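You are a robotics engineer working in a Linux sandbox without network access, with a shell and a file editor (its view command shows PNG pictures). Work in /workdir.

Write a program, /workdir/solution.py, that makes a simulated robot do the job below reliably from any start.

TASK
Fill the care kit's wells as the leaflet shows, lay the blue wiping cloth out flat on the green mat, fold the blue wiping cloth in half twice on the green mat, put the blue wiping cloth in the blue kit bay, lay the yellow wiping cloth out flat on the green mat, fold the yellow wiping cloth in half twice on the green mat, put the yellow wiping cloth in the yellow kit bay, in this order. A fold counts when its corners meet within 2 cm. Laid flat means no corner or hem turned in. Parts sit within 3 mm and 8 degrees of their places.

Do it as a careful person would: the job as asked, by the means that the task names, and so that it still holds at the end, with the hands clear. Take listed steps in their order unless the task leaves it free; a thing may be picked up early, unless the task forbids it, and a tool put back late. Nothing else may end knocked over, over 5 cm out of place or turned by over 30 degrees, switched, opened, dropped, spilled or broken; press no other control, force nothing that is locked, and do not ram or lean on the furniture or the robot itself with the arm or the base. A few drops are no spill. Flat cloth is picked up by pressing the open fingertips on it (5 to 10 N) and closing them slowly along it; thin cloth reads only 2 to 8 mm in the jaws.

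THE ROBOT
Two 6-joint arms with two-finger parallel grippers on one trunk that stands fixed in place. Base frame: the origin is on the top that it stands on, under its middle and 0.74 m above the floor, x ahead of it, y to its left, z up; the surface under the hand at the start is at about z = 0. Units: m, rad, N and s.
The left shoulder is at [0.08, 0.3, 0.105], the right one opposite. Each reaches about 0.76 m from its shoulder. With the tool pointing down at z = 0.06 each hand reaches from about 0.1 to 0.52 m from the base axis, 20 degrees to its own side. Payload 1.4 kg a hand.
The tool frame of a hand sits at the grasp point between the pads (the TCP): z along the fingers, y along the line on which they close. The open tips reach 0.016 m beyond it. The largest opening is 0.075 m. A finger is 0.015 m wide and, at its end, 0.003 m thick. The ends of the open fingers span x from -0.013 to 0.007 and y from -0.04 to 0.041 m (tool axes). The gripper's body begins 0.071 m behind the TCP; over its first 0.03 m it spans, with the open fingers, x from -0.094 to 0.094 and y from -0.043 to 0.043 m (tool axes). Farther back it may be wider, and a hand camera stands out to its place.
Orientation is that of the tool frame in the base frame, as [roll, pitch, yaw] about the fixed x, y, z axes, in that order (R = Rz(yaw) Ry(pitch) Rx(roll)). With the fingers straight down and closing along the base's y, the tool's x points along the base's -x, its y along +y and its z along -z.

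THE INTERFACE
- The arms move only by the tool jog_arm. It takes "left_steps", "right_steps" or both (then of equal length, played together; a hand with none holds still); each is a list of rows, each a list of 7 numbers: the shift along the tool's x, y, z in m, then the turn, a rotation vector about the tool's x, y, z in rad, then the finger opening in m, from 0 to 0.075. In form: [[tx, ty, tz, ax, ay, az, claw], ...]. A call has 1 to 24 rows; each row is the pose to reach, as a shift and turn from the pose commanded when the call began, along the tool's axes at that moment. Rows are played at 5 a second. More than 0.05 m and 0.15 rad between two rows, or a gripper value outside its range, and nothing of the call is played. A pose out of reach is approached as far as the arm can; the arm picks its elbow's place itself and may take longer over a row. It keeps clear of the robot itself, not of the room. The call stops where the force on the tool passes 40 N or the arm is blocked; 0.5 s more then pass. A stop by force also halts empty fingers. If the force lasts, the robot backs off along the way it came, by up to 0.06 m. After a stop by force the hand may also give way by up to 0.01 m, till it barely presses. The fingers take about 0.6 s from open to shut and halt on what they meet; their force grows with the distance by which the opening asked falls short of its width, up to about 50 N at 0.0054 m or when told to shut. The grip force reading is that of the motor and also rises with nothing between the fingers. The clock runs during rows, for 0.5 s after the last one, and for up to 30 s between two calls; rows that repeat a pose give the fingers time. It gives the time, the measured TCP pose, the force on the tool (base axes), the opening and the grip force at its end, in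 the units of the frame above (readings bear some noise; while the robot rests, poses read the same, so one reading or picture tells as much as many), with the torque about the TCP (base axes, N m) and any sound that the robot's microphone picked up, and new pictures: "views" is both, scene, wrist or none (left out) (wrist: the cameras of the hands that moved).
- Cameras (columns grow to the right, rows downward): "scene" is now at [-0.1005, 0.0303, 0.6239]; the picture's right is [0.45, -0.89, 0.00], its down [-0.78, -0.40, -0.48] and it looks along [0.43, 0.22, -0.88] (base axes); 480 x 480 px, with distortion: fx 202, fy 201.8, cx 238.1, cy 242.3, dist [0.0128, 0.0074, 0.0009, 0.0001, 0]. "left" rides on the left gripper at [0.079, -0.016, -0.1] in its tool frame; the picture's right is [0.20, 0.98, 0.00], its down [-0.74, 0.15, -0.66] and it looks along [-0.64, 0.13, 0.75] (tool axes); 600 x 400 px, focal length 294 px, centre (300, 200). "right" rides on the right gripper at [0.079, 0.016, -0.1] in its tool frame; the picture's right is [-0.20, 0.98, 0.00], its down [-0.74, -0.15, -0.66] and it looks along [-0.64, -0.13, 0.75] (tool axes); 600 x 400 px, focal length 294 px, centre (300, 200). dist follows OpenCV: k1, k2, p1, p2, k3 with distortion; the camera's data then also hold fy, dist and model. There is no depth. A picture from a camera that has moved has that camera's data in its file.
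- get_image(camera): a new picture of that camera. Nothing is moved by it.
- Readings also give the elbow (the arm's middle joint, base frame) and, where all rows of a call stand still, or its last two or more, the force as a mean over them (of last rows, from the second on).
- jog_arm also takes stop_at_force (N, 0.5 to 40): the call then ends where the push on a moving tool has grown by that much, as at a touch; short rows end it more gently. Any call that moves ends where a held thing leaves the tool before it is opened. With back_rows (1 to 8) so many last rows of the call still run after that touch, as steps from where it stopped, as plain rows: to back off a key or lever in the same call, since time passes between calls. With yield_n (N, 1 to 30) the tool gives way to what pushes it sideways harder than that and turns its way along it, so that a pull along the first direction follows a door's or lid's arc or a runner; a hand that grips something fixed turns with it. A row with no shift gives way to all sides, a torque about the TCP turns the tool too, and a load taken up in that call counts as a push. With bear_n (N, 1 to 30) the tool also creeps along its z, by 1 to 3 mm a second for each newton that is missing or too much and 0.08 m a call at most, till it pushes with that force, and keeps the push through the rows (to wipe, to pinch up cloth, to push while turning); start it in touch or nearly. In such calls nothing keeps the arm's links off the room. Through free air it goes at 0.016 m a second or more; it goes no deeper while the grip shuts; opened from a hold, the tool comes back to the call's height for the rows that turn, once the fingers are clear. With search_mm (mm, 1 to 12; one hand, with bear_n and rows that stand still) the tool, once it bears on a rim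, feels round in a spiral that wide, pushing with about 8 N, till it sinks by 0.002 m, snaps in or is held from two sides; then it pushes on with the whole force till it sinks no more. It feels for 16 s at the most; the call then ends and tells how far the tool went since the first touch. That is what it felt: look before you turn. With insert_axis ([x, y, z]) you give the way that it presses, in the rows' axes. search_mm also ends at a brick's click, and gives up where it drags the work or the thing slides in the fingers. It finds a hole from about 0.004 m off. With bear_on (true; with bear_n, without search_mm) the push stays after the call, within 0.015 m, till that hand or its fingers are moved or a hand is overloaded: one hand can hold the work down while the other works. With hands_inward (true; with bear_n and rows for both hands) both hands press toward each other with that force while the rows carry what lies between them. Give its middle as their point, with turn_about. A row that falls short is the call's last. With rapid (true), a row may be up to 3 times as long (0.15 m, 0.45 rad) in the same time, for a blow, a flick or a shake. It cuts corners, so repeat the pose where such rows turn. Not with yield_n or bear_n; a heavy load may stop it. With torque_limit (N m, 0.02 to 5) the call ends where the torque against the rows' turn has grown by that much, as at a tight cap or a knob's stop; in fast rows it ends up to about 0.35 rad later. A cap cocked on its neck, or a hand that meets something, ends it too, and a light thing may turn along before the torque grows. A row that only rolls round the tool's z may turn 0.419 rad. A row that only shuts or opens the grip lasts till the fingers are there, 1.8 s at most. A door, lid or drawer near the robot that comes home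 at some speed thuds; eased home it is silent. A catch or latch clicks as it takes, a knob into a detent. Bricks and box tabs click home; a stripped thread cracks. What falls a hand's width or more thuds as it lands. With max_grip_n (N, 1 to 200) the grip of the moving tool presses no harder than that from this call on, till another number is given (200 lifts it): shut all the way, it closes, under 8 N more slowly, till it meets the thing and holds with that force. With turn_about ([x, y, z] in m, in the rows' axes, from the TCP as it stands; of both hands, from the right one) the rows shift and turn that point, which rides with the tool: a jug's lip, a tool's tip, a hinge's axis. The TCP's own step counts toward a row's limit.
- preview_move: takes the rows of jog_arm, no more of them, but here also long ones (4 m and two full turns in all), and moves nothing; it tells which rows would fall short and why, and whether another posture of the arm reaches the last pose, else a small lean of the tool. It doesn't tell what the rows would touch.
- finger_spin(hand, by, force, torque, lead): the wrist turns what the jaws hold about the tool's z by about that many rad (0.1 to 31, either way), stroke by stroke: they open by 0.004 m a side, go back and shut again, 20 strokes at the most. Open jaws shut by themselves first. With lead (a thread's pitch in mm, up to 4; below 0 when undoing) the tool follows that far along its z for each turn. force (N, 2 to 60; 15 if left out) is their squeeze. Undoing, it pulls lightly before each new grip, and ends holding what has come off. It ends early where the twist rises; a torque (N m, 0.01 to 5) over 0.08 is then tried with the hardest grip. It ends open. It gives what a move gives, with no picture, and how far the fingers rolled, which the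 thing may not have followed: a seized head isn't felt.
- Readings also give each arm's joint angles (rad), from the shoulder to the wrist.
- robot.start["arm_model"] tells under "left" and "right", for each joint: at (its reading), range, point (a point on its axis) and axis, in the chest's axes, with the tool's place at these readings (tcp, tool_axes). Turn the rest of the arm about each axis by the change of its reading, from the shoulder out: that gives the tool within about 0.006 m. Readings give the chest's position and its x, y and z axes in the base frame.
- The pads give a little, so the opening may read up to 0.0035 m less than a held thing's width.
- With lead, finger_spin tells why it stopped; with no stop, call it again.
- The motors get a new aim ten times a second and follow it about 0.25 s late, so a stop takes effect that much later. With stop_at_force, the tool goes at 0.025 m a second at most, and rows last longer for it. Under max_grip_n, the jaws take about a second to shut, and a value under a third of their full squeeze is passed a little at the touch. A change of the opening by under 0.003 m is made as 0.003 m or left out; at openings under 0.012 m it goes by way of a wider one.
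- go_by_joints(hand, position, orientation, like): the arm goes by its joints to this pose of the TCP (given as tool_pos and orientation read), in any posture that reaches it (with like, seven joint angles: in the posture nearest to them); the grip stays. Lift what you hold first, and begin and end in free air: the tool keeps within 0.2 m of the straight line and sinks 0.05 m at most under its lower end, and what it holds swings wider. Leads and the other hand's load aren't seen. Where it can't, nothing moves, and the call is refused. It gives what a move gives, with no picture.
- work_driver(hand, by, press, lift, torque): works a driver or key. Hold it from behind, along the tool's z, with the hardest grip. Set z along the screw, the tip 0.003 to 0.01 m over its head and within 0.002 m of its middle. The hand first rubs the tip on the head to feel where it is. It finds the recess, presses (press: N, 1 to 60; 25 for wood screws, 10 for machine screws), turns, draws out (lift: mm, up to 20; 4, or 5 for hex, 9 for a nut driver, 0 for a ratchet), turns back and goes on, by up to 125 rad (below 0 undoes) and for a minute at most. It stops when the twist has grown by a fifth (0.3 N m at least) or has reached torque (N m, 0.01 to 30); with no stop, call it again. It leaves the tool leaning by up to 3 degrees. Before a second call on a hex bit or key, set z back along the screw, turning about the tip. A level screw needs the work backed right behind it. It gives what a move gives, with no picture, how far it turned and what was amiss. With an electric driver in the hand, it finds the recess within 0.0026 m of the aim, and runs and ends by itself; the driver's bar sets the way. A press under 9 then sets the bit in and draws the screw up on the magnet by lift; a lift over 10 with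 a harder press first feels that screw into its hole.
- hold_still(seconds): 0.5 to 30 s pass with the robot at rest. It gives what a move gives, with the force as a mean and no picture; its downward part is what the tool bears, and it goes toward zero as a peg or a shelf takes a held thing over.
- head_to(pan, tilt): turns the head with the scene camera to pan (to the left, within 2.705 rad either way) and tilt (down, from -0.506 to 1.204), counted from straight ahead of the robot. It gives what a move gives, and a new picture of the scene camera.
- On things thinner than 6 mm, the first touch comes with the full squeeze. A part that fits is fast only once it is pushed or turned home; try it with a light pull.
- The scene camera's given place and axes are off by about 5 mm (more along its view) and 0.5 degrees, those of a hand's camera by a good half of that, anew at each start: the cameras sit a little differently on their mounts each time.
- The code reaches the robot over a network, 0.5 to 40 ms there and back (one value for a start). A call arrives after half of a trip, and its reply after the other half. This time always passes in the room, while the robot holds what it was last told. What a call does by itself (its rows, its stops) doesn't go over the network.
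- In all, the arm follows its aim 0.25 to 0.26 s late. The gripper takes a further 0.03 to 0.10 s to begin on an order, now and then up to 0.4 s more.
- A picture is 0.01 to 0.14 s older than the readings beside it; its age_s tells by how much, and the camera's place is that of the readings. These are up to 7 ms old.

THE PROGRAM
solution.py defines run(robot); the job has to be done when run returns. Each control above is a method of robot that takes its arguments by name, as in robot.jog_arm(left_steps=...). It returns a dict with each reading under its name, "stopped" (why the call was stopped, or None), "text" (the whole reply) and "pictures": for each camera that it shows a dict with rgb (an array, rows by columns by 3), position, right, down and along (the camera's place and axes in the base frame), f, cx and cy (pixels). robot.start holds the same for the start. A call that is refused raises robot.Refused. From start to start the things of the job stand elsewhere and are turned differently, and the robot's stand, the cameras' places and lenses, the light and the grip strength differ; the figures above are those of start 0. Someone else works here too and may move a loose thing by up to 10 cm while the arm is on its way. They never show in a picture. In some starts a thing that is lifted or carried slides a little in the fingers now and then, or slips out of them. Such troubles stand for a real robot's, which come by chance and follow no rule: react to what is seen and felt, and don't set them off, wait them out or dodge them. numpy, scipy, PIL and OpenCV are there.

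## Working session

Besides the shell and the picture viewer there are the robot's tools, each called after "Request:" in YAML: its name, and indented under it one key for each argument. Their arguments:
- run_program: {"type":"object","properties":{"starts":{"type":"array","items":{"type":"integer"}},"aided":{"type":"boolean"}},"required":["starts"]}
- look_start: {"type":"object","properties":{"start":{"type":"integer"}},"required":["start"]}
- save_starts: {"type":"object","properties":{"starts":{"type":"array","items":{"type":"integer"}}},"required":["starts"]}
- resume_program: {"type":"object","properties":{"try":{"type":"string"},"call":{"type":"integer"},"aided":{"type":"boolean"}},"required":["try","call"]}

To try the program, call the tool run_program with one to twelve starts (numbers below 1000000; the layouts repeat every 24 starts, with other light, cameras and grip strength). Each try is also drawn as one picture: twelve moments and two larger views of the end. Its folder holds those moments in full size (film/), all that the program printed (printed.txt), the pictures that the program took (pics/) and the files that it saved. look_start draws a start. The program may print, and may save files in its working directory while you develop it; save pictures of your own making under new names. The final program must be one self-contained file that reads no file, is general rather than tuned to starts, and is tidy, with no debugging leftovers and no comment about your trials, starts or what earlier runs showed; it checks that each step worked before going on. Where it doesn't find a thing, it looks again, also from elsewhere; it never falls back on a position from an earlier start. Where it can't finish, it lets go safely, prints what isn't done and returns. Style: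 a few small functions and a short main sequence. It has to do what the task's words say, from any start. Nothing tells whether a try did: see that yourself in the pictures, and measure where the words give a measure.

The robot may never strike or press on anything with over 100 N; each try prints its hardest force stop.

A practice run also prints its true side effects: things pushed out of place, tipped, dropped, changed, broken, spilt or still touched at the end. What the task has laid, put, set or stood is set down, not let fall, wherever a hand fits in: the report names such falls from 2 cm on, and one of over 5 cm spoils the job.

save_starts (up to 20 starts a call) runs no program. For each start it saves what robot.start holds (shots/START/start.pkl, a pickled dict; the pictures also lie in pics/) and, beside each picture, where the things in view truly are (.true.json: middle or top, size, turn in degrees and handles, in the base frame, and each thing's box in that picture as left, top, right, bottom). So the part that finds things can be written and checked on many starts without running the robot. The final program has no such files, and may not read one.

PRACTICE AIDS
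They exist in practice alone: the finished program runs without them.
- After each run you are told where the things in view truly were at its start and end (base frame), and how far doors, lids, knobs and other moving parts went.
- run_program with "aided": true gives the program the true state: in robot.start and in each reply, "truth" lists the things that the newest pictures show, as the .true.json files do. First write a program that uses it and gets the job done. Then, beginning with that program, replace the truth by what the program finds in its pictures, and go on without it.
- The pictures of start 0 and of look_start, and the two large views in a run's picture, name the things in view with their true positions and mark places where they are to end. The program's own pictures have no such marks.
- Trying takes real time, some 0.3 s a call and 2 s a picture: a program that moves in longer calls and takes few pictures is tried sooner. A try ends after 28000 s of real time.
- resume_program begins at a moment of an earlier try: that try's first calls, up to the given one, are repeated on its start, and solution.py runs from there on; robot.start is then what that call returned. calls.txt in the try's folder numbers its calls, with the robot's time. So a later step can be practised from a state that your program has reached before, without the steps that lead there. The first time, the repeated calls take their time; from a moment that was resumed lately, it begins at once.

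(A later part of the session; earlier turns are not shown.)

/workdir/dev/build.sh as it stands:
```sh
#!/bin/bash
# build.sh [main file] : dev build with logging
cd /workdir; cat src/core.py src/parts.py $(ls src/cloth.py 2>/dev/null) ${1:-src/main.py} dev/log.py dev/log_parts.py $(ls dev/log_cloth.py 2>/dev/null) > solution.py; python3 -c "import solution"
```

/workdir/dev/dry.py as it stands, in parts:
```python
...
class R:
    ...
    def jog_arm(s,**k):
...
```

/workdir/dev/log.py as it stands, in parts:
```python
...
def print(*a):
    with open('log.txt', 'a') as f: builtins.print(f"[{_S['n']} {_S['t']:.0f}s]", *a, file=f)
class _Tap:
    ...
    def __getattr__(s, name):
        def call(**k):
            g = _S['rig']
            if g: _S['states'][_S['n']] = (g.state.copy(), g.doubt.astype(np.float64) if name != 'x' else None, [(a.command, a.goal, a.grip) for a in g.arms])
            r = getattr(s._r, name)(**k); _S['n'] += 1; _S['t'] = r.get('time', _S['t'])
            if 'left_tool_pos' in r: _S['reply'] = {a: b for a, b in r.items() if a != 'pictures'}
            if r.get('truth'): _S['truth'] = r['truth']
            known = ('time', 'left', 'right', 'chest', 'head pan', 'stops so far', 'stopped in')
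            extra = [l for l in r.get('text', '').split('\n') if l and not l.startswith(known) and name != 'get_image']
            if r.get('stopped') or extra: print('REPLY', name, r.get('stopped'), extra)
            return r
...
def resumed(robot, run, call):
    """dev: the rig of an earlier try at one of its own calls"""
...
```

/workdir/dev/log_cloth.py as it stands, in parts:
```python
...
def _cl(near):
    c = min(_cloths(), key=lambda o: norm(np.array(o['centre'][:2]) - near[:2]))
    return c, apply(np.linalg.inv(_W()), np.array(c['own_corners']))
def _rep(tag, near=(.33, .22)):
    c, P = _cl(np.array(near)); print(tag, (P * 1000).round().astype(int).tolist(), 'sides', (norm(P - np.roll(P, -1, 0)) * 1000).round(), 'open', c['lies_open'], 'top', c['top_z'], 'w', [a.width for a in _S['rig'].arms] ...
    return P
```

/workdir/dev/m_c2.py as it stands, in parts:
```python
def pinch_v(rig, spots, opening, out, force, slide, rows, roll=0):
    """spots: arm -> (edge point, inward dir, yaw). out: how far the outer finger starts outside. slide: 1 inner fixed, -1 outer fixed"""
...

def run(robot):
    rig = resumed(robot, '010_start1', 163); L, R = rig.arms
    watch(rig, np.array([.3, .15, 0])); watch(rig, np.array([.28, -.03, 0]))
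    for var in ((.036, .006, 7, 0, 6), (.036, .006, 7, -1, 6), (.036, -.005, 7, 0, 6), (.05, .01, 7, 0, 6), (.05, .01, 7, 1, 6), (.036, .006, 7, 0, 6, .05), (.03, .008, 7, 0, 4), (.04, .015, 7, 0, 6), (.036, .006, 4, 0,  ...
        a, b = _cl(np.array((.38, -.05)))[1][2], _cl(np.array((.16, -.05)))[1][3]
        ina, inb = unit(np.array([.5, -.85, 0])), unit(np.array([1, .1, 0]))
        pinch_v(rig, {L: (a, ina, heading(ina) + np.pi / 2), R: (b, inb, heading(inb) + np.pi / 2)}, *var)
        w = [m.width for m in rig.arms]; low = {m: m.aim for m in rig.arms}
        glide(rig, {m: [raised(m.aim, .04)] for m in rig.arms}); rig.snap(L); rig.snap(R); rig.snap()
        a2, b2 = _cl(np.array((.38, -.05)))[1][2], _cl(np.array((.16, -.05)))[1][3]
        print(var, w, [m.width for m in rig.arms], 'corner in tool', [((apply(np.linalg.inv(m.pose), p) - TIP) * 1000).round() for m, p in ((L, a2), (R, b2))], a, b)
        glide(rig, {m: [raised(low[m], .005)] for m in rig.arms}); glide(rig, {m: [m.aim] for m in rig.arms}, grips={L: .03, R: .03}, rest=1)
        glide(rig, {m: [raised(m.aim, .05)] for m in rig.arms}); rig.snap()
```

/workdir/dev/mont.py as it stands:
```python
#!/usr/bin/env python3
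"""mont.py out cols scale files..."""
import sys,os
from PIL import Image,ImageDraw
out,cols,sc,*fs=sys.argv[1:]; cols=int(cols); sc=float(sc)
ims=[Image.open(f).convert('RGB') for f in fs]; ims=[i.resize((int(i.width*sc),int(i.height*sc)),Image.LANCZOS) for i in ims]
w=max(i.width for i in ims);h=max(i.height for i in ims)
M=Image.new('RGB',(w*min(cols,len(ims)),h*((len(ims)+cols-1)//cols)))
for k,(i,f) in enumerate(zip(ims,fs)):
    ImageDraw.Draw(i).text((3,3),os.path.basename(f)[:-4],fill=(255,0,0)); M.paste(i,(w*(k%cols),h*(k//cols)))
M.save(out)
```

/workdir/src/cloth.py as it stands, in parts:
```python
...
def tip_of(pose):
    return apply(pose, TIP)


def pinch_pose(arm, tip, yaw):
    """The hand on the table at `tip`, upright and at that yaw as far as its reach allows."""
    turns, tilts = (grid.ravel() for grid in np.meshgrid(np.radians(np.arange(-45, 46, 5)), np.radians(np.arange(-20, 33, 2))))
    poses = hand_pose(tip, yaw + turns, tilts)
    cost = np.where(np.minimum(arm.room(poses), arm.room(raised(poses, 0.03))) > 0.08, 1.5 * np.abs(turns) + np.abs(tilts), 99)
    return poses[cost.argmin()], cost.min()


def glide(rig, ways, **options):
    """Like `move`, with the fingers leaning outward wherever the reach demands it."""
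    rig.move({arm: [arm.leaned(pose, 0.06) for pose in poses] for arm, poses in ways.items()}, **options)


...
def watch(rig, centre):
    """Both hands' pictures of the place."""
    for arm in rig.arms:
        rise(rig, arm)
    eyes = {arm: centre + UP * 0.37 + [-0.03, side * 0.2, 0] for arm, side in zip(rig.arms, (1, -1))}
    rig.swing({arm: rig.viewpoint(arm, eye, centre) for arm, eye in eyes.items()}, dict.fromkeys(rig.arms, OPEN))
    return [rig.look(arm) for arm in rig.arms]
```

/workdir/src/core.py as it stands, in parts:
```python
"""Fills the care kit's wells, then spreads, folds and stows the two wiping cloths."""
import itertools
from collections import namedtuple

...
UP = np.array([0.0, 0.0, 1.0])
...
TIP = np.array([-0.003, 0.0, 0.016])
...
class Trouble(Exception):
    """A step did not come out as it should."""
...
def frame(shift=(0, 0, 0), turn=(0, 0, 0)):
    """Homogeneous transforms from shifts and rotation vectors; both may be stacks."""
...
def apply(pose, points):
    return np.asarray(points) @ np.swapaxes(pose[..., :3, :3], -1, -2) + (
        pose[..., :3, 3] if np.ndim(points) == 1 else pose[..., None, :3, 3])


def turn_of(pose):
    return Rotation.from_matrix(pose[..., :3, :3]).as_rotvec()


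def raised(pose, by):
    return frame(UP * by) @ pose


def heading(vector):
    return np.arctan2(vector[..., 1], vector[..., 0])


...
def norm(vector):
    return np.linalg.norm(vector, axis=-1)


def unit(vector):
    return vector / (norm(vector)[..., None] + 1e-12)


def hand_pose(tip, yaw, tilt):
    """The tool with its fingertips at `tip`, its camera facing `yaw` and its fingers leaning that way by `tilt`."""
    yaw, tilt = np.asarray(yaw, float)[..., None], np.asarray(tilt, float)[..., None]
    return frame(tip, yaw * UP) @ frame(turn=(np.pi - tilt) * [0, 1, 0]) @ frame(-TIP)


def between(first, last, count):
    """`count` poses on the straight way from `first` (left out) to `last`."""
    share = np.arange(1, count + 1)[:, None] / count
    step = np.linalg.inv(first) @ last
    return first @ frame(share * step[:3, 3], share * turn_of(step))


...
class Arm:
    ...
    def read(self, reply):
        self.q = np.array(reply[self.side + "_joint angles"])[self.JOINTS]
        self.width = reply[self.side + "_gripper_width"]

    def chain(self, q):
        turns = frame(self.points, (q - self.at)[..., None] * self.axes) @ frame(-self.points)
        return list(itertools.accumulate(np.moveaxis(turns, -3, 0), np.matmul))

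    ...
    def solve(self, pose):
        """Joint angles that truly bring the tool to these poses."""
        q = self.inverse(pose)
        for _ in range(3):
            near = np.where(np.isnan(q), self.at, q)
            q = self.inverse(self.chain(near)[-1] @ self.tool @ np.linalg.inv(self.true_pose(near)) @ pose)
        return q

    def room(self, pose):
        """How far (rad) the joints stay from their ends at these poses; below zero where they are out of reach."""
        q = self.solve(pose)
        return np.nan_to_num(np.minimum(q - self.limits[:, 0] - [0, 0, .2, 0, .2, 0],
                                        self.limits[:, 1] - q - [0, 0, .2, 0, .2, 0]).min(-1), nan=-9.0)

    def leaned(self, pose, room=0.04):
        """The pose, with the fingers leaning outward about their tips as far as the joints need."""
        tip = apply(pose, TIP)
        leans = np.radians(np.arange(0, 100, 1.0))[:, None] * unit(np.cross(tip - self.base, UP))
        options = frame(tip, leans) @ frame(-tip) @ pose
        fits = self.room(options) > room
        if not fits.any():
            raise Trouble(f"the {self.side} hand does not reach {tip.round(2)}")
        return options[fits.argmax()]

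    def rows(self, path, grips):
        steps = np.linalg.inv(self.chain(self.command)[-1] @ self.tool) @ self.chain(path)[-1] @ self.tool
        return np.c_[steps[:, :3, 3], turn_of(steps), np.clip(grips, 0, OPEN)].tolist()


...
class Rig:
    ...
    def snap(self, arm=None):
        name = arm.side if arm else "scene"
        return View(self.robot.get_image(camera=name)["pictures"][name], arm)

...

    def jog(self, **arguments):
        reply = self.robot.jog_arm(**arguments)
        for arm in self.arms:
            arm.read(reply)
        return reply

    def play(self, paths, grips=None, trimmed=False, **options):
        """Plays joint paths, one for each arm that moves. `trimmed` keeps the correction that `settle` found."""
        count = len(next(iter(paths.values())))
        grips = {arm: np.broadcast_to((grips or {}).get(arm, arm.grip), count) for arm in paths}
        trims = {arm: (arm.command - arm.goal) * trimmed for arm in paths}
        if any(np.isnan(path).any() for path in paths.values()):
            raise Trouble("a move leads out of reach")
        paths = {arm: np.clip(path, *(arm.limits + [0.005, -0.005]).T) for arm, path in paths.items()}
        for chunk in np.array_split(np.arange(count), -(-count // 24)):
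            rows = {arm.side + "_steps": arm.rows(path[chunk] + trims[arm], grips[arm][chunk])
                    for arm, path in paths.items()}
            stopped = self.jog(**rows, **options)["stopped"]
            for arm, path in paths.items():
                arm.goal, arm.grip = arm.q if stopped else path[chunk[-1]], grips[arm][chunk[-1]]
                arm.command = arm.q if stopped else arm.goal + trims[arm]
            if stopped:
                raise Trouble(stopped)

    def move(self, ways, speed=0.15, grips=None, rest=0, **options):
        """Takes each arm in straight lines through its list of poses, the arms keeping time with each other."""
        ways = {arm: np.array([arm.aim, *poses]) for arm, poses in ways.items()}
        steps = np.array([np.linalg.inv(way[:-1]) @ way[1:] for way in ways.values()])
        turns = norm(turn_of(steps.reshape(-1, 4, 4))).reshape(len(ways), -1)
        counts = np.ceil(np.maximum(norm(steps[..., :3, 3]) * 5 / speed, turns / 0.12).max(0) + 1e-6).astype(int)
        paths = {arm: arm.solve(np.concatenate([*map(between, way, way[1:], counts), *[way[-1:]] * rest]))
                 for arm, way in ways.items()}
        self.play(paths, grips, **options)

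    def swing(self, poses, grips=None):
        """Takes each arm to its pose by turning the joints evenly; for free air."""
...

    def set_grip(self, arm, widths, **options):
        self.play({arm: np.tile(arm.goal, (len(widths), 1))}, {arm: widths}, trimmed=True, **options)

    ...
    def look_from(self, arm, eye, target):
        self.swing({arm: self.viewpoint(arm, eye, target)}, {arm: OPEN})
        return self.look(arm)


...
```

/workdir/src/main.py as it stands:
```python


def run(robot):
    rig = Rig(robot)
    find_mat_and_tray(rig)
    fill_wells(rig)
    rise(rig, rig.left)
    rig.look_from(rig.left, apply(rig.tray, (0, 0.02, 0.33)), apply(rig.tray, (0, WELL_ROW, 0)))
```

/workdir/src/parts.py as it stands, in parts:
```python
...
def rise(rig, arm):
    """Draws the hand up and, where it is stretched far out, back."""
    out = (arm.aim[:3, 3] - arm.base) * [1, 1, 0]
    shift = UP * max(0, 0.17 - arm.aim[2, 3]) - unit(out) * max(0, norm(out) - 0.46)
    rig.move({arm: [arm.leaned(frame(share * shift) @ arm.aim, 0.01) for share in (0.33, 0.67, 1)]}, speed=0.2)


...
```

View /workdir/tmp/a.png

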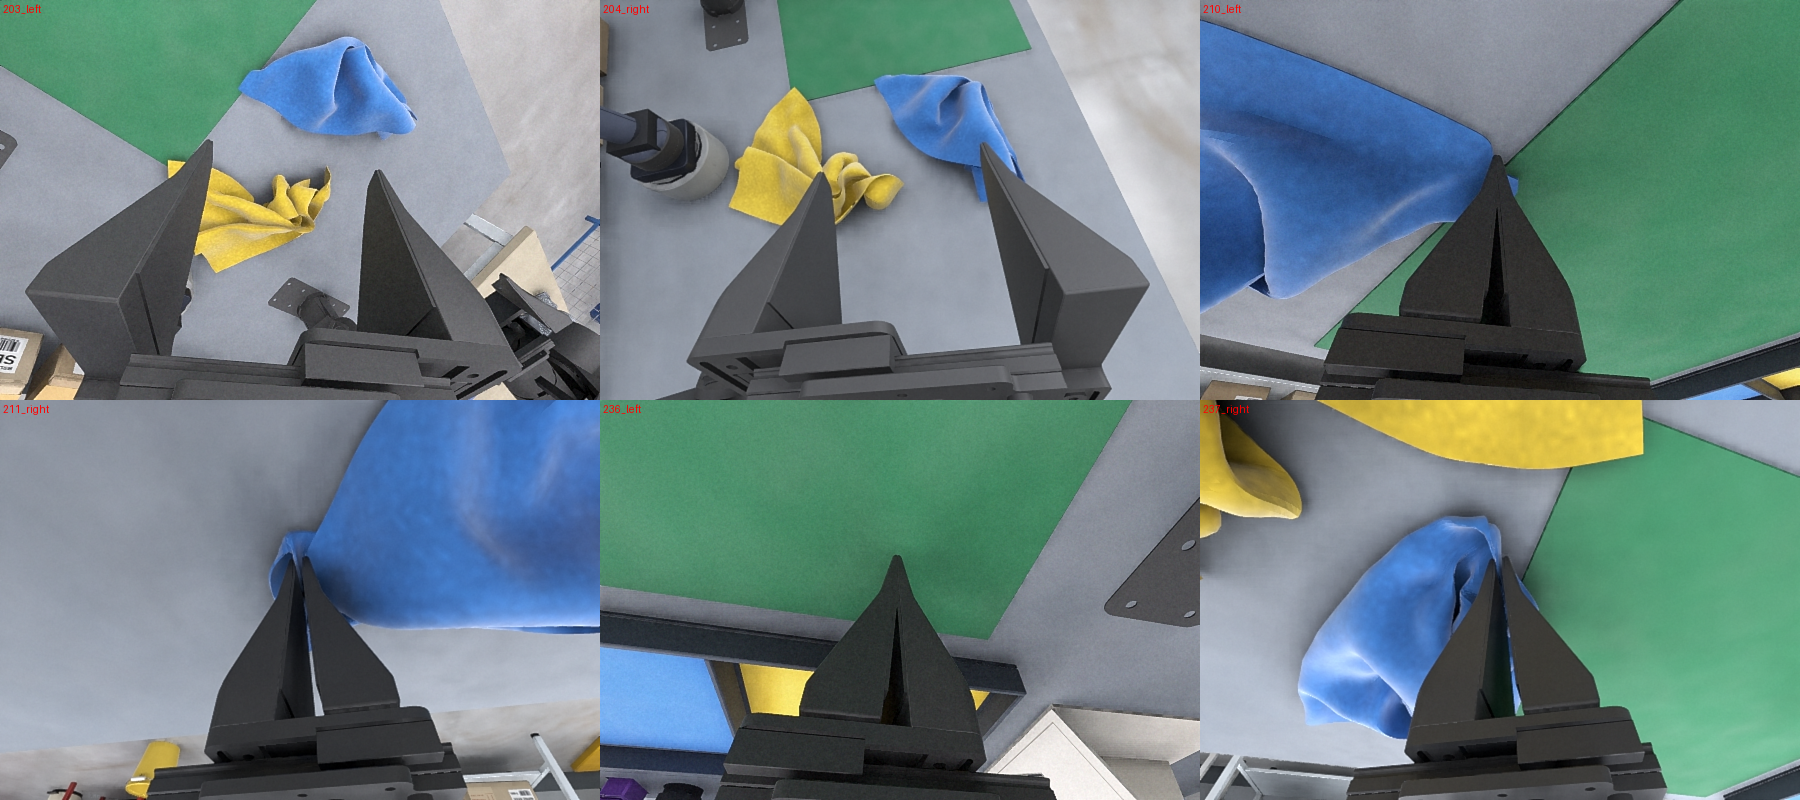

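```bash
cd /workdir && python3 - <<'E'
import re
s=open('dev/log.py').read()
s=s.replace("known = ('time', 'left', 'right',","known = ('time', 'left_', 'right_',")
open('dev/log.py','w').write(s)
s=open('dev/m_c2.py').read()
head=s[:s.index('def run')]
open('dev/m_c3.py','w').write(head+'''
def run(robot):
    rig = resumed(robot, '010_start1', 163); L, R = rig.arms
    watch(rig, np.array([.3, .15, 0])); watch(rig, np.array([.28, -.03, 0]))
    home = R.aim
    b = _cl(np.array((.16, -.05)))[1][3]; inb = unit(np.array([1, .1, 0]))
    goal = R.solve(R.leaned(raised(pinch_pose(R, b, heading(inb) + np.pi / 2)[0], .05)))
    path = np.linspace(R.command, goal, 21)[1:]
    r = robot.preview_move(right_steps=R.rows(path, [.036] * 20)); print({k: v for k, v in r.items() if k not in ('truth',)})
    r = rig.jog(right_steps=R.rows(path, [.036] * 20)); print(list(r), r['text'])
    T = R.chain(R.command)[-1] @ R.tool
    r = robot.go_by_joints(hand='right', position=T[:3, 3].tolist(), orientation=Rotation.from_matrix(T[:3, :3]).as_euler('xyz').tolist()); R.read(r)
    print('resync', R.command - R.q, L.command - L.q)
    rig.swing({R: hand_pose((.35, -.3, .15), 0, .3)}); print('after', R.command - R.q)
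    for var in ((.036, .006, 7, 0, 6), (.036, .006, 7, -1, 6), (.036, -.005, 7, 0, 6), (.05, .01, 7, 0, 6), (.036, .006, 7, 0, 6, .05), (.03, .008, 7, 0, 4), (.04, .015, 7, 0, 6), (.036, .006, 4, 0, 3)):
      for near, ina in (((.38, -.05), (.5, -.85, 0)), ((.16, -.05), (0, -1., 0))):
        near = np.array(near); a = _cl(near)[1][2]; ina = unit(np.array(ina))
        pinch_v(rig, {L: (a, ina, heading(ina) + np.pi / 2)}, *var)
        w = L.width; low = L.aim
        glide(rig, {L: [raised(L.aim, .04)]}); rig.snap(L); rig.snap()
        print(var, near, w, L.width, 'corner in tool', ((apply(np.linalg.inv(L.pose), _cl(near)[1][2]) - TIP) * 1000).round(), a)
        glide(rig, {L: [raised(low, .005)]}); glide(rig, {L: [L.aim]}, grips={L: .03}, rest=1)
        glide(rig, {L: [raised(L.aim, .05)]}); rig.snap(L); rig.snap()
''')
E
dev/build.sh dev/m_c3.py
```

```text
(no output)
```

Request:
resume_program:
  try: "010_start1"
  call: 163
  aided: true

```text
start 1: the program ran to its end; ended at 244 s after 12 calls; force stops 0; side effects: none; picture: runs/015_start1/film.png
truly, at the start (base frame, m): cleaner bottle middle [0.227, 0.339, 0.057], turned 70.0 degrees; defoamer bottle middle [0.196, 0.184, 0.045], turned 86.0 degrees; test strip tube middle [0.369, 0.28, 0.039], turned 98.0 degrees; grease pot middle [0.315, 0.38, 0.024], turned 90.0 degrees; drain stopper middle [0.379, 0.145, 0.022], turned 88.0 degrees; fuse case middle [0.228, 0.254, 0.025], turned 106.0 degrees; hand brush middle [0.302, 0.147, 0.024], turned 74.0 degrees; wiping cloth middle [0.378, -0.049, 0.019], its own corners [[0.423, -0.158, 0.024], [0.366, -0.081, 0.001], [0.276, 0.072, 0.003], [0.41, -0.138, 0.039]], 25% lying open; green mat top [0.335, 0.25, 0.002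], turned 90.0 degrees; blue kit bay top [0.412, 0.555, 0.004], turned 90.0 degrees; wiping cloth middle [0.166, -0.065, 0.016], its own corners [[0.281, -0.098, 0.003], [0.185, -0.076, 0.001], [0.16, 0.085, 0.011], [0.046, -0.073, 0.003]], 30% lying open; yellow kit bay top [0.218, 0.555, 0.004], turned 90.0 degrees; care kit tray middle [0.315, 0.597, 0.012], turned 90.0 degrees
truly, at the end (base frame, m): wiping cloth middle [0.378, -0.049, 0.019], its own corners [[0.423, -0.158, 0.024], [0.366, -0.081, 0.001], [0.276, 0.072, 0.003], [0.41, -0.138, 0.039]], 25% lying open; green mat top [0.335, 0.25, 0.002], turned 90.0 degrees; blue kit bay top [0.412, 0.555, 0.004], turned 90.0 degrees; wiping cloth middle [0.166, -0.065, 0.016], its own corners [[0.281, -0.098, 0.003], [0.185, -0.076, 0.001], [0.16, 0.085, 0.011], [0.046, -0.073, 0.003]], 30% lying open
 _S['n'] += 1; _S['t'] = r.get('time', _S['t'])
           ~~~~~~~~~~~~^^
Refused: row 1 steps farther than a row can; nothing moved
```

```bash
cd /workdir && cat runs/015*/log.txt | cut -c1-900
```

```text
[164 235s] REPLY jog_arm None ["left joints allow a turn about the tool's z of: [0.524, -1.047]"]
[165 236s] REPLY jog_arm None ["right joints allow a turn about the tool's z of: [2.094, -2.094]"]
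[166 240s] REPLY jog_arm None ["left joints allow a turn about the tool's z of: [0.0, -4.538]", "right joints allow a turn about the tool's z of: [1.047, -3.142]"]
[169 241s] REPLY jog_arm None ["left joints allow a turn about the tool's z of: [0.0, -4.538]"]
[170 242s] REPLY jog_arm None ["right joints allow a turn about the tool's z of: [1.047, -3.142]"]
[171 244s] REPLY jog_arm None ["left joints allow a turn about the tool's z of: [0.524, -3.665]", "right joints allow a turn about the tool's z of: [0.698, -3.665]"]
[174 244s] REPLY preview_move None ['right hand would fall short: row 15, 16, 17, 18, 19, 20 (row 15: the arm would meet the other arm; short by 0.007 m and 0.087 rad; no clear posture reaches the last pose from here; it does with the tool turned by [0.314, 0.419, 0.017] rad about the base axes)']
[174 244s] {'stopped': None, 'text': 'right hand would fall short: row 15, 16, 17, 18, 19, 20 (row 15: the arm would meet the other arm; short by 0.007 m and 0.087 rad; no clear posture reaches the last pose from here; it does with the tool turned by [0.314, 0.419, 0.017] rad about the base axes)', 'right hand would fall short': 'row 15, 16, 17, 18, 19, 20 (row 15: the arm would meet the other arm; short by 0.007 m and 0.087 rad; no clear posture reaches the last pose from here; it does with the tool turned by [0.314, 0.419, 0.017] rad about the base axes)', 'pictures': {}}
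[174 244s] Traceback (most recent call last):
  File "solution.py", line 990, in run
    try: _run(_Tap(robot))
         ~~~~^^^^^^^^^^^^^
  File "solution.py", line 920, in run
    r = rig.jog(right_steps=R.rows(path, [.036] * 20)); print(list(r), r['text'])
  File "solution.py", line 960, in g
    out = f(*a, **k)
  File "solution.py", line 413, in jog
    reply = self.robot.jog_arm(**arguments)
  File "solution.py", line 948, in call
    r = getattr(s._r, name)(**k); _S['n'] += 1; _S['t'] = r.get('time', _S['t'])
           ~~~~~~~~~~~~^^
Refused: row 1 steps farther than a row can; nothing moved

[174 244s] END real 23 cpu 1 pics 4
```

```bash
cd /workdir && sed -i "s/known = ('time', 'left_', 'right_',/known = ('time', 'left_', 'right_', 'left joints allow', 'right joints allow',/" dev/log.py && python3 - <<'E'
s=open('dev/m_c3.py').read()
s=s.replace("    path = np.linspace(R.command, goal, 21)[1:]\n","    rig.play({R: np.linspace(R.command, goal, 41)[1:21]})\n    path = np.linspace(R.command, goal, 21)[1:]\n")
open('dev/m_c3.py','w').write(s)
E
dev/build.sh dev/m_c3.py
```

```text
(no output)
```

Request:
resume_program:
  try: "010_start1"
  call: 163
  aided: true

```text
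start 1: the program ran to its end; ended at 319 s after 79 calls; force stops 0; side effects: wj cloth yellow is still touched; picture: runs/016_start1/film.png
truly, at the start (base frame, m): cleaner bottle middle [0.227, 0.339, 0.057], turned 70.0 degrees; defoamer bottle middle [0.196, 0.184, 0.045], turned 86.0 degrees; test strip tube middle [0.369, 0.28, 0.039], turned 98.0 degrees; grease pot middle [0.315, 0.38, 0.024], turned 90.0 degrees; drain stopper middle [0.379, 0.145, 0.022], turned 88.0 degrees; fuse case middle [0.228, 0.254, 0.025], turned 106.0 degrees; hand brush middle [0.302, 0.147, 0.024], turned 74.0 degrees; wiping cloth middle [0.378, -0.049, 0.019], its own corners [[0.423, -0.158, 0.024], [0.366, -0.081, 0.001], [0.276, 0.072, 0.003], [0.41, -0.138, 0.039]], 25% lying open; green mat top [0.335, 0.25, 0.002], turned 90.0 degrees; blue kit bay top [0.412, 0.555, 0.004], turned 90.0 degrees; wiping cloth middle [0.166, -0.065, 0.016], its own corners [[0.281, -0.098, 0.003], [0.185, -0.076, 0.001], [0.16, 0.085, 0.011], [0.046, -0.073, 0.003]], 30% lying open; yellow kit bay top [0.218, 0.555, 0.004], turned 90.0 degrees; care kit tray middle [0.315, 0.597, 0.012], turned 90.0 degrees
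truly, at the end (base frame, m): cleaner bottle middle [0.153, 0.696, 0.059], turned 90.0 degrees; defoamer bottle middle [0.211, 0.697, 0.047], turned 116.0 degrees; test strip tube middle [0.261, 0.697, 0.041], turned 128.0 degrees; grease pot middle [0.32, 0.697, 0.026], turned 100.0 degrees; wiping cloth middle [0.355, -0.025, 0.014], its own corners [[0.446, -0.117, 0.02], [0.357, -0.085, 0.001], [0.262, 0.118, 0.004], [0.366, -0.122, 0.006]], 32% lying open; green mat top [0.335, 0.25, 0.002], turned 90.0 degrees; blue kit bay top [0.412, 0.555, 0.004], turned 90.0 degrees; wiping cloth middle [0.163, -0.027, 0.014], its own corners [[0.262, -0.119, 0.006], [0.191, -0.053, 0.001], [0.174, 0.119, 0.003], [0.034, -0.015, 0.005]], 35% lying open; parts box middle [-0.172, 0.12, 0.038], turned 93.0 degrees; parts box middle [-0.172, -0.01, 0.03], turned 88.0 degrees; parts box middle [-0.172, 0.25, 0.045], turned 91.0 degrees; parts box middle [-0.172, -0.14, 0.045], turned 90.0 degrees
^^^^^^^^^^^^^^^^^^^^^^^^^^^^^^^^^^^^^^^^^^^^^^^^^^^
  File "solution.py", line 961, in g
    out = f(*a, **k)
  File "solution.py", line 434, in play
    raise Trouble(stopped)
<run_path>.Trouble: stopped in row 5 (left hand): the held thing left the tool; the commanded pose is now the measured one
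```

```bash
cd /workdir && cat runs/016*/log.txt | cut -c1-600
```

```text
[175 249s] REPLY preview_move None ["right hand would fall short: row 17, 18, 19, 20 (row 17: the arm would meet the robot's body; short by 0.003 m and 0.035 rad; no clear posture reaches the last pose from here; it does with the tool turned by [0.314, 0.419, 0.017] rad about the base axes)"]
[175 249s] {'stopped': None, 'text': "right hand would fall short: row 17, 18, 19, 20 (row 17: the arm would meet the robot's body; short by 0.003 m and 0.035 rad; no clear posture reaches the last pose from here; it does with the tool turned by [0.314, 0.419, 0.017] rad about the base axes)", 'right hand would fall short': "row 17, 18, 19, 20 (row 17: the arm would meet the robot's body; short by 0.003 m and 0.035 rad; no clear posture reaches the last pose from here; it does with the tool turned by [0.314, 0.419, 0.017] rad about the base axes)", 'pictures': {}}
[176 253s] REPLY jog_arm None ["right hand out of reach, approached as far as the arm can: row 18 (row 18: the arm would meet the robot's body; short by 0.01 m and 0.122 rad)"]
[176 253s] ['stopped', 'text', 'time', 'left_tool_pos', 'left_orientation', 'left_ft_force', 'left_ft_torque', 'left_gripper_width', 'left_grip_force', 'left_joint angles', 'left_elbow', 'right_tool_pos', 'right_orientation', 'right_ft_force', 'right_ft_torque', 'right_gripper_width', 'right_grip_force', 'right_joint angles', 'right_elbow', 'right hand out of reach, approached as far as the arm can', "right joints allow a turn about the tool's z of", 'chest position', 'chest axes', 'head pan, tilt', 'truth', 'pictures'] time: 253.0
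left_tool_pos: [0.2471, 0.0872, 0.2674]
left_orientation: [2.74, -0.248, 0.677]
left_ft_force: [0.3, -0.4, -0.1]
left_ft_torque: [-0.04, 0.04, 0.01]
left_gripper_width: 0.0749
left_grip_force: 0.0
left_joint angles: [1.196, -0.162, 0.0, 1.525, 1.449, 1.909, -1.377]
left_elbow: [0.0519, 0.321, 0.366]
right_tool_pos: [0.0542, -0.0671, 0.0802]
right_orientation: [3.037, 0.054, -1.721]
right_ft_force: [0.1, -0.8, 1.0]
right_ft_torque: [-0.01, -0.03, 0.0]
right_gripper_width: 0.036
right_grip_force: 0.1
right_joint angles: [1.508, -0.026, 0.0, 2.026, 1.079, 1.471, 0.087]
right_elbow: [0.061, -0.2868, 0.369]
right hand out of reach, approached as far as the arm can: row 18 (row 18: the arm would meet the robot's body; short by 0.01 m and 0.122 rad)
right joints allow a turn about the tool's z of: [2.094, -0.175]
chest position: [-0.0001, 0.0, 0.1049]
chest axes: [[1.0, 0.0, 0.0], [0.0, 1.0, 0.0], [0.0, 0.0, 1.0]]
head pan, tilt: [0.351, 1.002]
[177 254s] resync [-0.0021 -0.0058 -0.0037  0.0039 -0.0023  0.0069] [ 0.0015  0.0043 -0.0093  0.0034  0.0044  0.0055]
[178 257s] after [-0.0021  0.0077 -0.0153  0.0055  0.0025 -0.0032]
[185 267s] (0.036, 0.006, 7, 0, 6) [ 0.38 -0.05] 0.0014 0.0014 corner in tool [  7.  -0. -12.] [0.2656 0.0724 0.003 ]
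[197 278s] (0.036, 0.006, 7, 0, 6) [ 0.16 -0.05] 0.0018 0.0018 corner in tool [ -4.  -0. -16.] [0.1496 0.0854 0.011 ]
[209 288s] (0.036, 0.006, 7, -1, 6) [ 0.38 -0.05] 0.0018 0.0018 corner in tool [  5.  -0. -17.] [0.2626 0.0884 0.012 ]
[221 299s] (0.036, 0.006, 7, -1, 6) [ 0.16 -0.05] 0.0022 0.0022 corner in tool [ 10.  -1. -17.] [0.1596 0.0994 0.012 ]
[233 309s] (0.036, -0.005, 7, 0, 6) [ 0.38 -0.05] 0.0 0.0 corner in tool [-3. 26. 35.] [0.2516 0.1144 0.021 ]
[242 319s] REPLY jog_arm stopped in row 5 (left hand): the held thing left the tool; the commanded pose is now the measured one []
[242 319s] Traceback (most recent call last):
  File "solution.py", line 991, in run
    try: _run(_Tap(robot))
         ~~~~^^^^^^^^^^^^^
  File "solution.py", line 929, in run
    pinch_v(rig, {L: (a, ina, heading(ina) + np.pi / 2)}, *var)
    ~~~~~~~^^^^^^^^^^^^^^^^^^^^^^^^^^^^^^^^^^^^^^^^^^^^^^^^^^^^
  File "solution.py", line 907, in pinch_v
    rig.play({arm: arm.solve(frame(np.outer(opening - widths, slide * spots[arm][1] / 2)) @ pose)
    ~~~~~~~~^^^^^^^^^^^^^^^^^^^^^^^^^^^^^^^^^^^^^^^^^^^^^^^^^^^^^^^^^^^^^^^^^^^^^^^^^^^^^^^^^^^^^
              for arm, pose in poses.items()}, dict.fromkeys(poses, widths), trimmed=True)
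              ^^^^^^^^^^^^^^^^^^^^^^^^^^^^^^^^^^^^^^^^^^^^^^^^^^^^^^^^^^^^^^^^^^^^^^^^^^^^
  File "solution.py", line 961, in g
    out = f(*a, **k)
  File "solution.py", line 434, in play
    raise Trouble(stopped)
<run_path>.Trouble: stopped in row 5 (left hand): the held thing left the tool; the commanded pose is now the measured one

[242 319s] END real 228 cpu 1 pics 24
```

```bash
cd /workdir/runs/016_start1/pics && ls | grep png | tr '\n' ' ' && python3 ../../../dev/mont.py /workdir/tmp/a.png 4 0.75 $(ls *left.png | tail -10)
```

```text
194_left.png 198_left.png 199_right.png 203_left.png 204_right.png 217_left.png 218_scene.png 222_left.png 223_scene.png 229_left.png 230_scene.png 234_left.png 235_scene.png 241_left.png 242_scene.png 246_left.png 247_scene.png 253_left.png 254_scene.png 258_left.png 259_scene.png 265_left.png 266_scene.png 270_left.png 271_scene.png 
```

View /workdir/tmp/a.png

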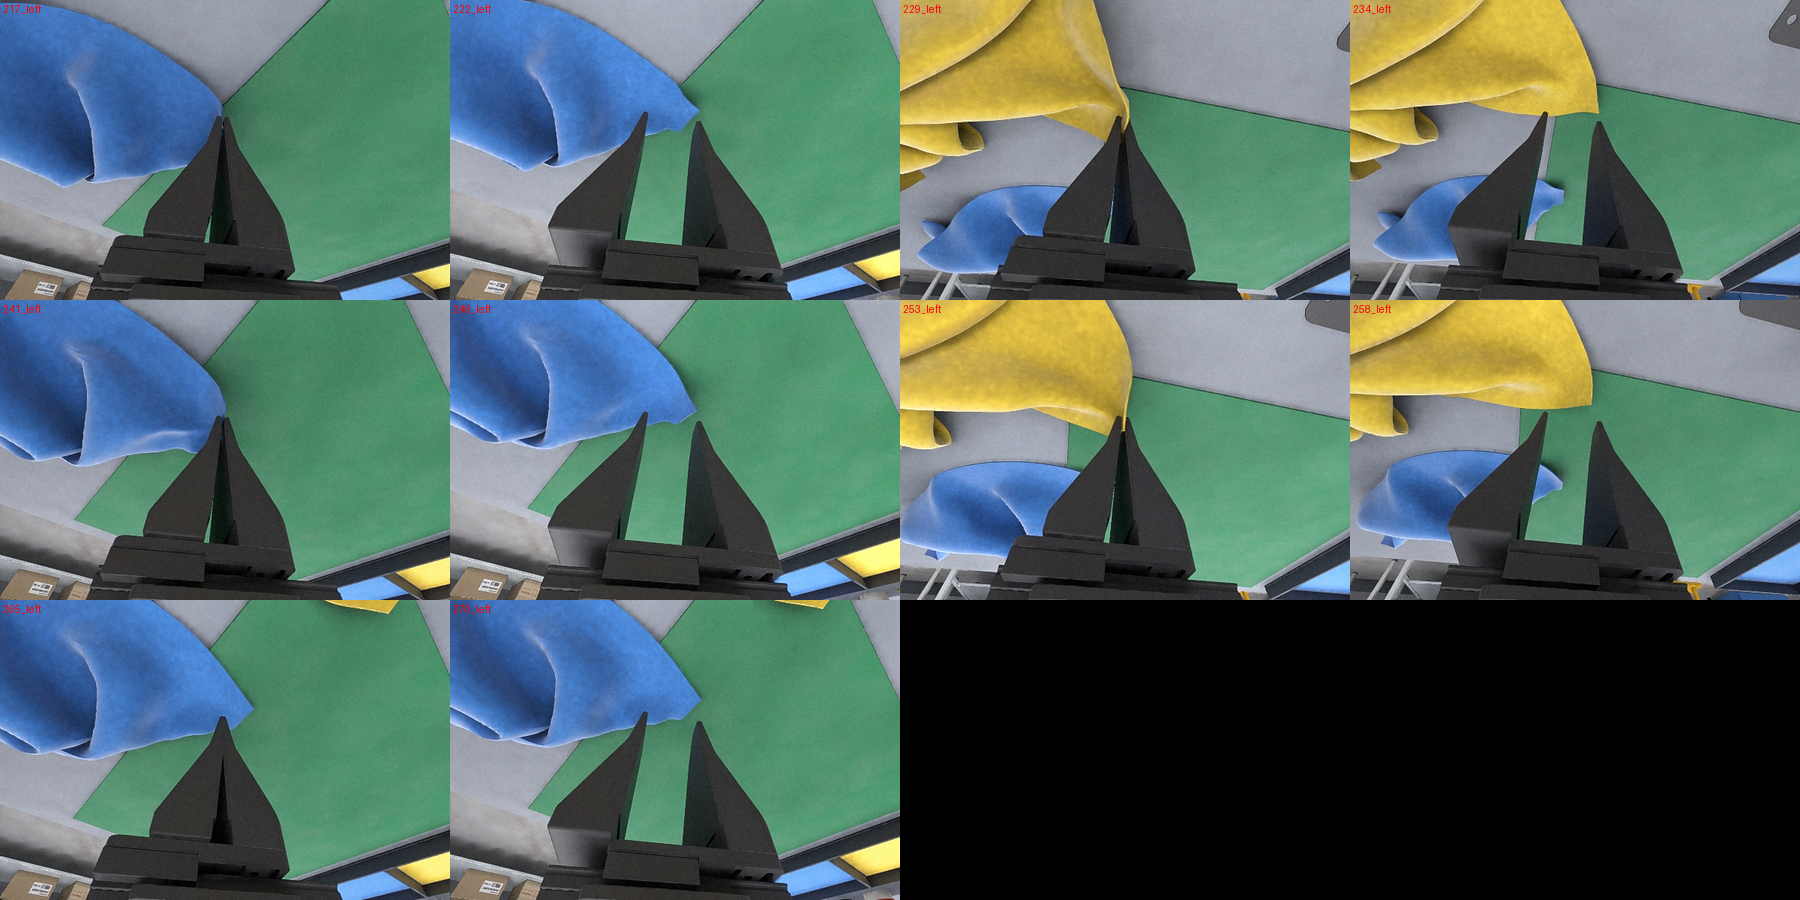

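```bash
cd /workdir
python3 - <<'E'
s=open('src/core.py').read()
old=s[s.index("    def jog(self"):s.index("    def play(self")]
new='''    def jog(self, **arguments):
        reply = self.robot.jog_arm(**arguments)
        for arm in self.arms:
            arm.read(reply)
        return reply

    def rebase(self, arm):
        """Makes the measured pose the commanded one, after a move that the robot has cut short."""
        pose = arm.chain(arm.q)[-1] @ arm.tool
        with contextlib.suppress(self.robot.Refused):
            self.robot.go_by_joints(hand=arm.side, position=pose[:3, 3].tolist(),
                                    orientation=Rotation.from_matrix(pose[:3, :3]).as_euler("xyz").tolist())

'''
s=s.replace(old,new)
s=s.replace('''            stopped = self.jog(**rows, **options)["stopped"]
            for arm, path in paths.items():
''','''            reply = self.jog(**rows, **options)
            short = "out of reach" in reply["text"]
            stopped = reply["stopped"] or short and "the robot cut a move short"
            for arm, path in paths.items():
                if short:
                    self.rebase(arm)
''')
s=s.replace("import itertools\n","import contextlib\nimport itertools\n")
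open('src/core.py','w').write(s)
s=open('dev/m_c2.py').read()
head=s[:s.index('def run')]
open('dev/m_c4.py','w').write(head+'''
def run(robot):
    rig = resumed(robot, '010_start1', 163); L, R = rig.arms
    watch(rig, np.array([.3, .15, 0])); watch(rig, np.array([.28, -.03, 0]))
    away = hand_pose((.35, -.3, .15), 0, .3)
    for near, ina in (((.38, -.05), (.5, -.85, 0)), ((.16, -.05), (0, -1., 0))):
        rig.swing({R: away}); rig.snap()
        near = np.array(near); a = _cl(near)[1][2]; ina = unit(np.array(ina))
        pinch_v(rig, {L: (a, ina, heading(ina) + np.pi / 2)}, .036, .006, 7, -.5, 6)
        glide(rig, {L: [raised(L.aim, z) for z in (.04, .1)]})
        for yaw in np.radians((0, 80, -60, 20)):
            t = tip_of(L.aim); top = np.array((.38, .06, .45))
            glide(rig, {L: [hand_pose(p, yaw, 0) for p in np.linspace(t, top, 9)[2:]]}, speed=.2, rest=3); rig.snap(); _rep('hang', (.38, .06))
            glide(rig, {L: [hand_pose(p, yaw, 0) for p in np.linspace(top, (.35, .42, .012), 10)[1:]]}, speed=.18)
            rig.look_from(R, (.33, -.05, .36), (.35, .18, 0)); _rep('laid', (.36, .22))
            rig.swing({R: away})
        if near[0] > .3:
            glide(rig, {L: [hand_pose(p, yaw, 0) for p in np.linspace(tip_of(L.aim), (.45, .1, .42), 6)[1:]] + [hand_pose(p, -.5, 0) for p in np.linspace((.42, -.05, .4), (.42, -.1, .04), 6)]}, speed=.2)
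            glide(rig, {L: [L.aim]}, grips={L: .05}, rest=1); rise(rig, L)
''')
E
dev/build.sh dev/m_c4.py && python3 dev/dry.py
```

```text
e 456, in move
    self.play(paths, grips, **options)
    ~~~~~~~~~^^^^^^^^^^^^^^^^^^^^^^^^^
  File "/workdir/solution.py", line 968, in g
    out = f(*a, **k)
  File "/workdir/solution.py", line 432, in play
    raise Trouble("a move leads out of reach")
solution.Trouble: a move leads out of reach

  File "/workdir/solution.py", line 887, in glide
    rig.move({arm: [arm.leaned(pose, 0.06) for pose in poses] for arm, poses in ways.items()}, **options)
    ~~~~~~~~^^^^^^^^^^^^^^^^^^^^^^^^^^^^^^^^^^^^^^^^^^^^^^^^^^^^^^^^^^^^^^^^^^^^^^^^^^^^^^^^^^^^^^^^^^^^^
  File "/workdir/solution.py", line 456, in move
    self.play(paths, grips, **options)
    ~~~~~~~~~^^^^^^^^^^^^^^^^^^^^^^^^^
  File "/workdir/solution.py", line 968, in g
    out = f(*a, **k)
  File "/workdir/solution.py", line 432, in play
    raise Trouble("a move leads out of reach")
solution.Trouble: a move leads out of reach

[180 25s] END real 0 cpu 1 pics 5
```

```bash
cd /workdir && python3 - <<'E'
s=open('src/core.py').read()
old=s[s.index("    def leaned(self"):s.index("    def rows(self")]
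new='''    def leaned(self, pose, room=0.04):
        """These poses, with the fingers leaning outward about their tips as far as the joints need."""
        tip = pose[..., :3, :3] @ TIP + pose[..., :3, 3]
        axis = unit(np.cross(tip - self.base, UP))
        leans = np.radians(np.arange(0, 100, 1.0))
        fits = self.room(frame(tip, np.multiply.outer(leans, axis)) @ frame(-tip) @ pose) > room
        if not fits.any(0).all():
            raise Trouble(f"the {self.side} hand does not reach {tip[~fits.any(0)][0].round(2)}")
        return frame(tip, leans[fits.argmax(0), None] * axis) @ frame(-tip) @ pose

'''
s=s.replace(old,new)
old=s[s.index("    def move(self"):s.index("    def set_grip(self")]
new='''    def follow(self, paths, speed=0.15, grips=None, rest=0, **options):
        """Plays finely spaced joint paths at this speed of the faster hand, then rests for so many rows."""
        if any(np.isnan(path).any() for path in paths.values()):
            raise Trouble("a move leads out of reach")
        tools = np.array([arm.chain(path)[-1] @ arm.tool for arm, path in paths.items()])
        steps = np.linalg.inv(tools[:, :-1]) @ tools[:, 1:]
        turns = norm(turn_of(steps.reshape(-1, 4, 4))).reshape(len(paths), -1)
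        clock = np.r_[0, np.cumsum(np.maximum(norm(steps[..., :3, 3]) * 5 / speed, turns / 0.13).max(0) + 1e-9)]
        ticks = np.r_[np.linspace(0, clock[-1], int(clock[-1]) + 2)[1:], [clock[-1]] * rest]
        self.play({arm: np.transpose([np.interp(ticks, clock, angles) for angles in path.T])
                   for arm, path in paths.items()}, grips, **options)

    def move(self, ways, room=None, **options):
        """Takes the hands in straight lines through their poses. With `room`, they lean wherever the reach needs it."""
        poses = {arm: np.concatenate([*map(between, [arm.aim, *way], way)]) for arm, way in ways.items()}
        self.follow({arm: np.vstack([arm.goal, arm.solve(way if room is None else arm.leaned(way, room))])
                     for arm, way in poses.items()}, **options)

    def swing(self, poses, grips=None):
        """Takes each arm to its pose by turning the joints evenly; for free air."""
        self.follow({arm: np.linspace(arm.command, arm.solve(pose), 30) for arm, pose in poses.items()}, 0.23, grips, 1)

'''
s=s.replace(old,new)
s=s.replace('''        if any(np.isnan(path).any() for path in paths.values()):
            raise Trouble("a move leads out of reach")
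        paths = {arm: np.clip''','''        paths = {arm: np.clip''')
s=s.replace("def between(first, last, count):","def between(first, last, count=8):")
open('src/core.py','w').write(s)
s=open('src/cloth.py').read()
s=s.replace("rig.move({arm: [arm.leaned(pose, 0.06) for pose in poses] for arm, poses in ways.items()}, **options)","rig.move({arm: arm.leaned(np.array(poses), 0.06) for arm, poses in ways.items()}, room=0.03, **options)")
open('src/cloth.py','w').write(s)
E
dev/build.sh dev/m_c4.py && python3 dev/dry.py
```

```text
[246 165s] END real 2 cpu 3 pics 22
```

Request:
resume_program:
  try: "010_start1"
  call: 163
  aided: true

```text
start 1: the program ran to its end; ended at 402 s after 83 calls; force stops 0; side effects: wj cloth yellow is still touched; picture: runs/017_start1/film.png
truly, at the start (base frame, m): cleaner bottle middle [0.227, 0.339, 0.057], turned 70.0 degrees; defoamer bottle middle [0.196, 0.184, 0.045], turned 86.0 degrees; test strip tube middle [0.369, 0.28, 0.039], turned 98.0 degrees; grease pot middle [0.315, 0.38, 0.024], turned 90.0 degrees; drain stopper middle [0.379, 0.145, 0.022], turned 88.0 degrees; fuse case middle [0.228, 0.254, 0.025], turned 106.0 degrees; hand brush middle [0.302, 0.147, 0.024], turned 74.0 degrees; wiping cloth middle [0.378, -0.049, 0.019], its own corners [[0.423, -0.158, 0.024], [0.366, -0.081, 0.001], [0.276, 0.072, 0.003], [0.41, -0.138, 0.039]], 25% lying open; green mat top [0.335, 0.25, 0.002], turned 90.0 degrees; blue kit bay top [0.412, 0.555, 0.004], turned 90.0 degrees; wiping cloth middle [0.166, -0.065, 0.016], its own corners [[0.281, -0.098, 0.003], [0.185, -0.076, 0.001], [0.16, 0.085, 0.011], [0.046, -0.073, 0.003]], 30% lying open; yellow kit bay top [0.218, 0.555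, 0.004], turned 90.0 degrees; care kit tray middle [0.315, 0.597, 0.012], turned 90.0 degrees
truly, at the end (base frame, m): cleaner bottle middle [0.153, 0.696, 0.059], turned 90.0 degrees; defoamer bottle middle [0.211, 0.697, 0.047], turned 116.0 degrees; test strip tube middle [0.261, 0.697, 0.041], turned 128.0 degrees; grease pot middle [0.32, 0.697, 0.026], turned 100.0 degrees; wiping cloth middle [0.451, -0.051, 0.02], its own corners [[0.466, -0.058, 0.001], [0.458, -0.079, 0.001], [0.427, -0.137, 0.051], [0.433, -0.065, 0.001]], 19% lying open; green mat top [0.335, 0.25, 0.002], turned 90.0 degrees; blue kit bay top [0.412, 0.555, 0.004], turned 90.0 degrees; wiping cloth middle [0.384, 0.237, 0.015], its own corners [[0.386, 0.057, 0.003], [0.382, 0.252, 0.003], [0.36, 0.414, 0.034], [0.316, 0.172, 0.003]], 38% lying open; yellow kit bay top [0.218, 0.555, 0.004], turned 90.0 degrees; care kit tray middle [0.315, 0.597, 0.012], turned 90.0 degrees
```

```bash
cd /workdir && cat runs/017*/log.txt | cut -c1-300; cd runs/017*/pics;  python3 ../../../dev/mont.py /workdir/tmp/a.png 4 0.8 $(ls *right.png | tail -8)
```

```text
[183 262s] hang [[380, 38, 47], [371, 74, 181], [366, 79, 451], [377, 134, 182]] sides [139. 270. 275. 166.] open 0.12 top 0.458 w [0.0014, 0.0749] tips [[371, 69, 435], [349, -300, 150]]
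[186 269s] laid [[413, 62, 3], [374, 231, 9], [360, 417, 30], [363, 257, 3]] sides [174. 188. 162. 201.] open 0.36 top 0.053 w [0.0014, 0.0749] tips [[351, 418, 13], [350, 14, 236]]
[190 278s] hang [[424, 46, 51], [391, 48, 179], [373, 77, 453], [363, 120, 198]] sides [132. 276. 259. 176.] open 0.12 top 0.453 w [0.0014, 0.0749] tips [[380, 63, 446], [351, -298, 152]]
[193 285s] laid [[422, 70, 9], [383, 213, 11], [354, 428, 33], [330, 247, 3]] sides [148. 218. 185. 200.] open 0.39 top 0.049 w [0.0014, 0.0749] tips [[352, 420, 15], [350, 16, 237]]
[197 296s] hang [[357, 137, 57], [407, 77, 189], [362, 73, 454], [348, 20, 194]] sides [153. 269. 266. 180.] open 0.14 top 0.46 w [0.0014, 0.0749] tips [[372, 70, 436], [350, -298, 149]]
[200 302s] laid [[405, 36, 1], [379, 189, 14], [358, 411, 32], [372, 223, 4]] sides [156. 224. 191. 190.] open 0.44 top 0.033 w [0.0014, 0.0749] tips [[352, 421, 15], [351, 15, 236]]
[204 311s] hang [[400, 100, 49], [394, 62, 186], [368, 86, 456], [354, 127, 187]] sides [142. 272. 272. 148.] open 0.12 top 0.456 w [0.0014, 0.0749] tips [[372, 71, 440], [349, -297, 151]]
[207 318s] laid [[419, 97, 3], [355, 201, 15], [362, 421, 33], [352, 223, 3]] sides [123. 221. 201. 143.] open 0.38 top 0.042 w [0.0014, 0.0749] tips [[350, 419, 15], [350, 15, 237]]
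[221 343s] hang [[408, 51, 42], [328, 28, 196], [359, 76, 445], [344, 12, 160]] sides [175. 255. 292. 140.] open 0.1 top 0.446 w [0.0018, 0.0749] tips [[371, 69, 437], [350, -299, 150]]
[224 350s] laid [[412, 74, 3], [373, 190, 7], [352, 417, 31], [288, 208, 3]] sides [122. 229. 220. 183.] open 0.43 top 0.047 w [0.0018, 0.0749] tips [[352, 418, 15], [350, 15, 236]]
[228 359s] hang [[387, 41, 56], [341, 100, 184], [368, 70, 456], [341, 99, 188]] sides [148. 275. 271. 151.] open 0.11 top 0.459 w [0.0018, 0.0749] tips [[378, 63, 445], [349, -298, 150]]
[231 366s] laid [[410, 67, 3], [371, 218, 7], [352, 416, 33], [328, 210, 3]] sides [156. 201. 209. 165.] open 0.46 top 0.038 w [0.0018, 0.0749] tips [[352, 417, 16], [350, 15, 237]]
[235 377s] hang [[379, 104, 43], [457, 29, 192], [360, 78, 443], [367, 116, 160]] sides [184. 274. 286. 118.] open 0.09 top 0.443 w [0.0018, 0.0749] tips [[372, 71, 436], [351, -298, 150]]
[238 383s] laid [[357, 72, 7], [423, 235, 4], [354, 420, 33], [318, 244, 3]] sides [176. 200. 182. 176.] open 0.41 top 0.044 w [0.0018, 0.0749] tips [[355, 420, 16], [350, 15, 236]]
[242 392s] hang [[377, 53, 45], [354, 158, 189], [358, 80, 446], [338, 22, 169]] sides [180. 269. 284. 134.] open 0.09 top 0.446 w [0.0018, 0.0749] tips [[371, 73, 438], [350, -299, 151]]
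[245 399s] laid [[375, 58, 3], [371, 253, 3], [350, 416, 34], [305, 173, 3]] sides [195. 167. 249. 135.] open 0.38 top 0.047 w [0.0018, 0.0749] tips [[351, 417, 17], [350, 15, 236]]
[246 402s] END real 572 cpu 4 pics 22
```

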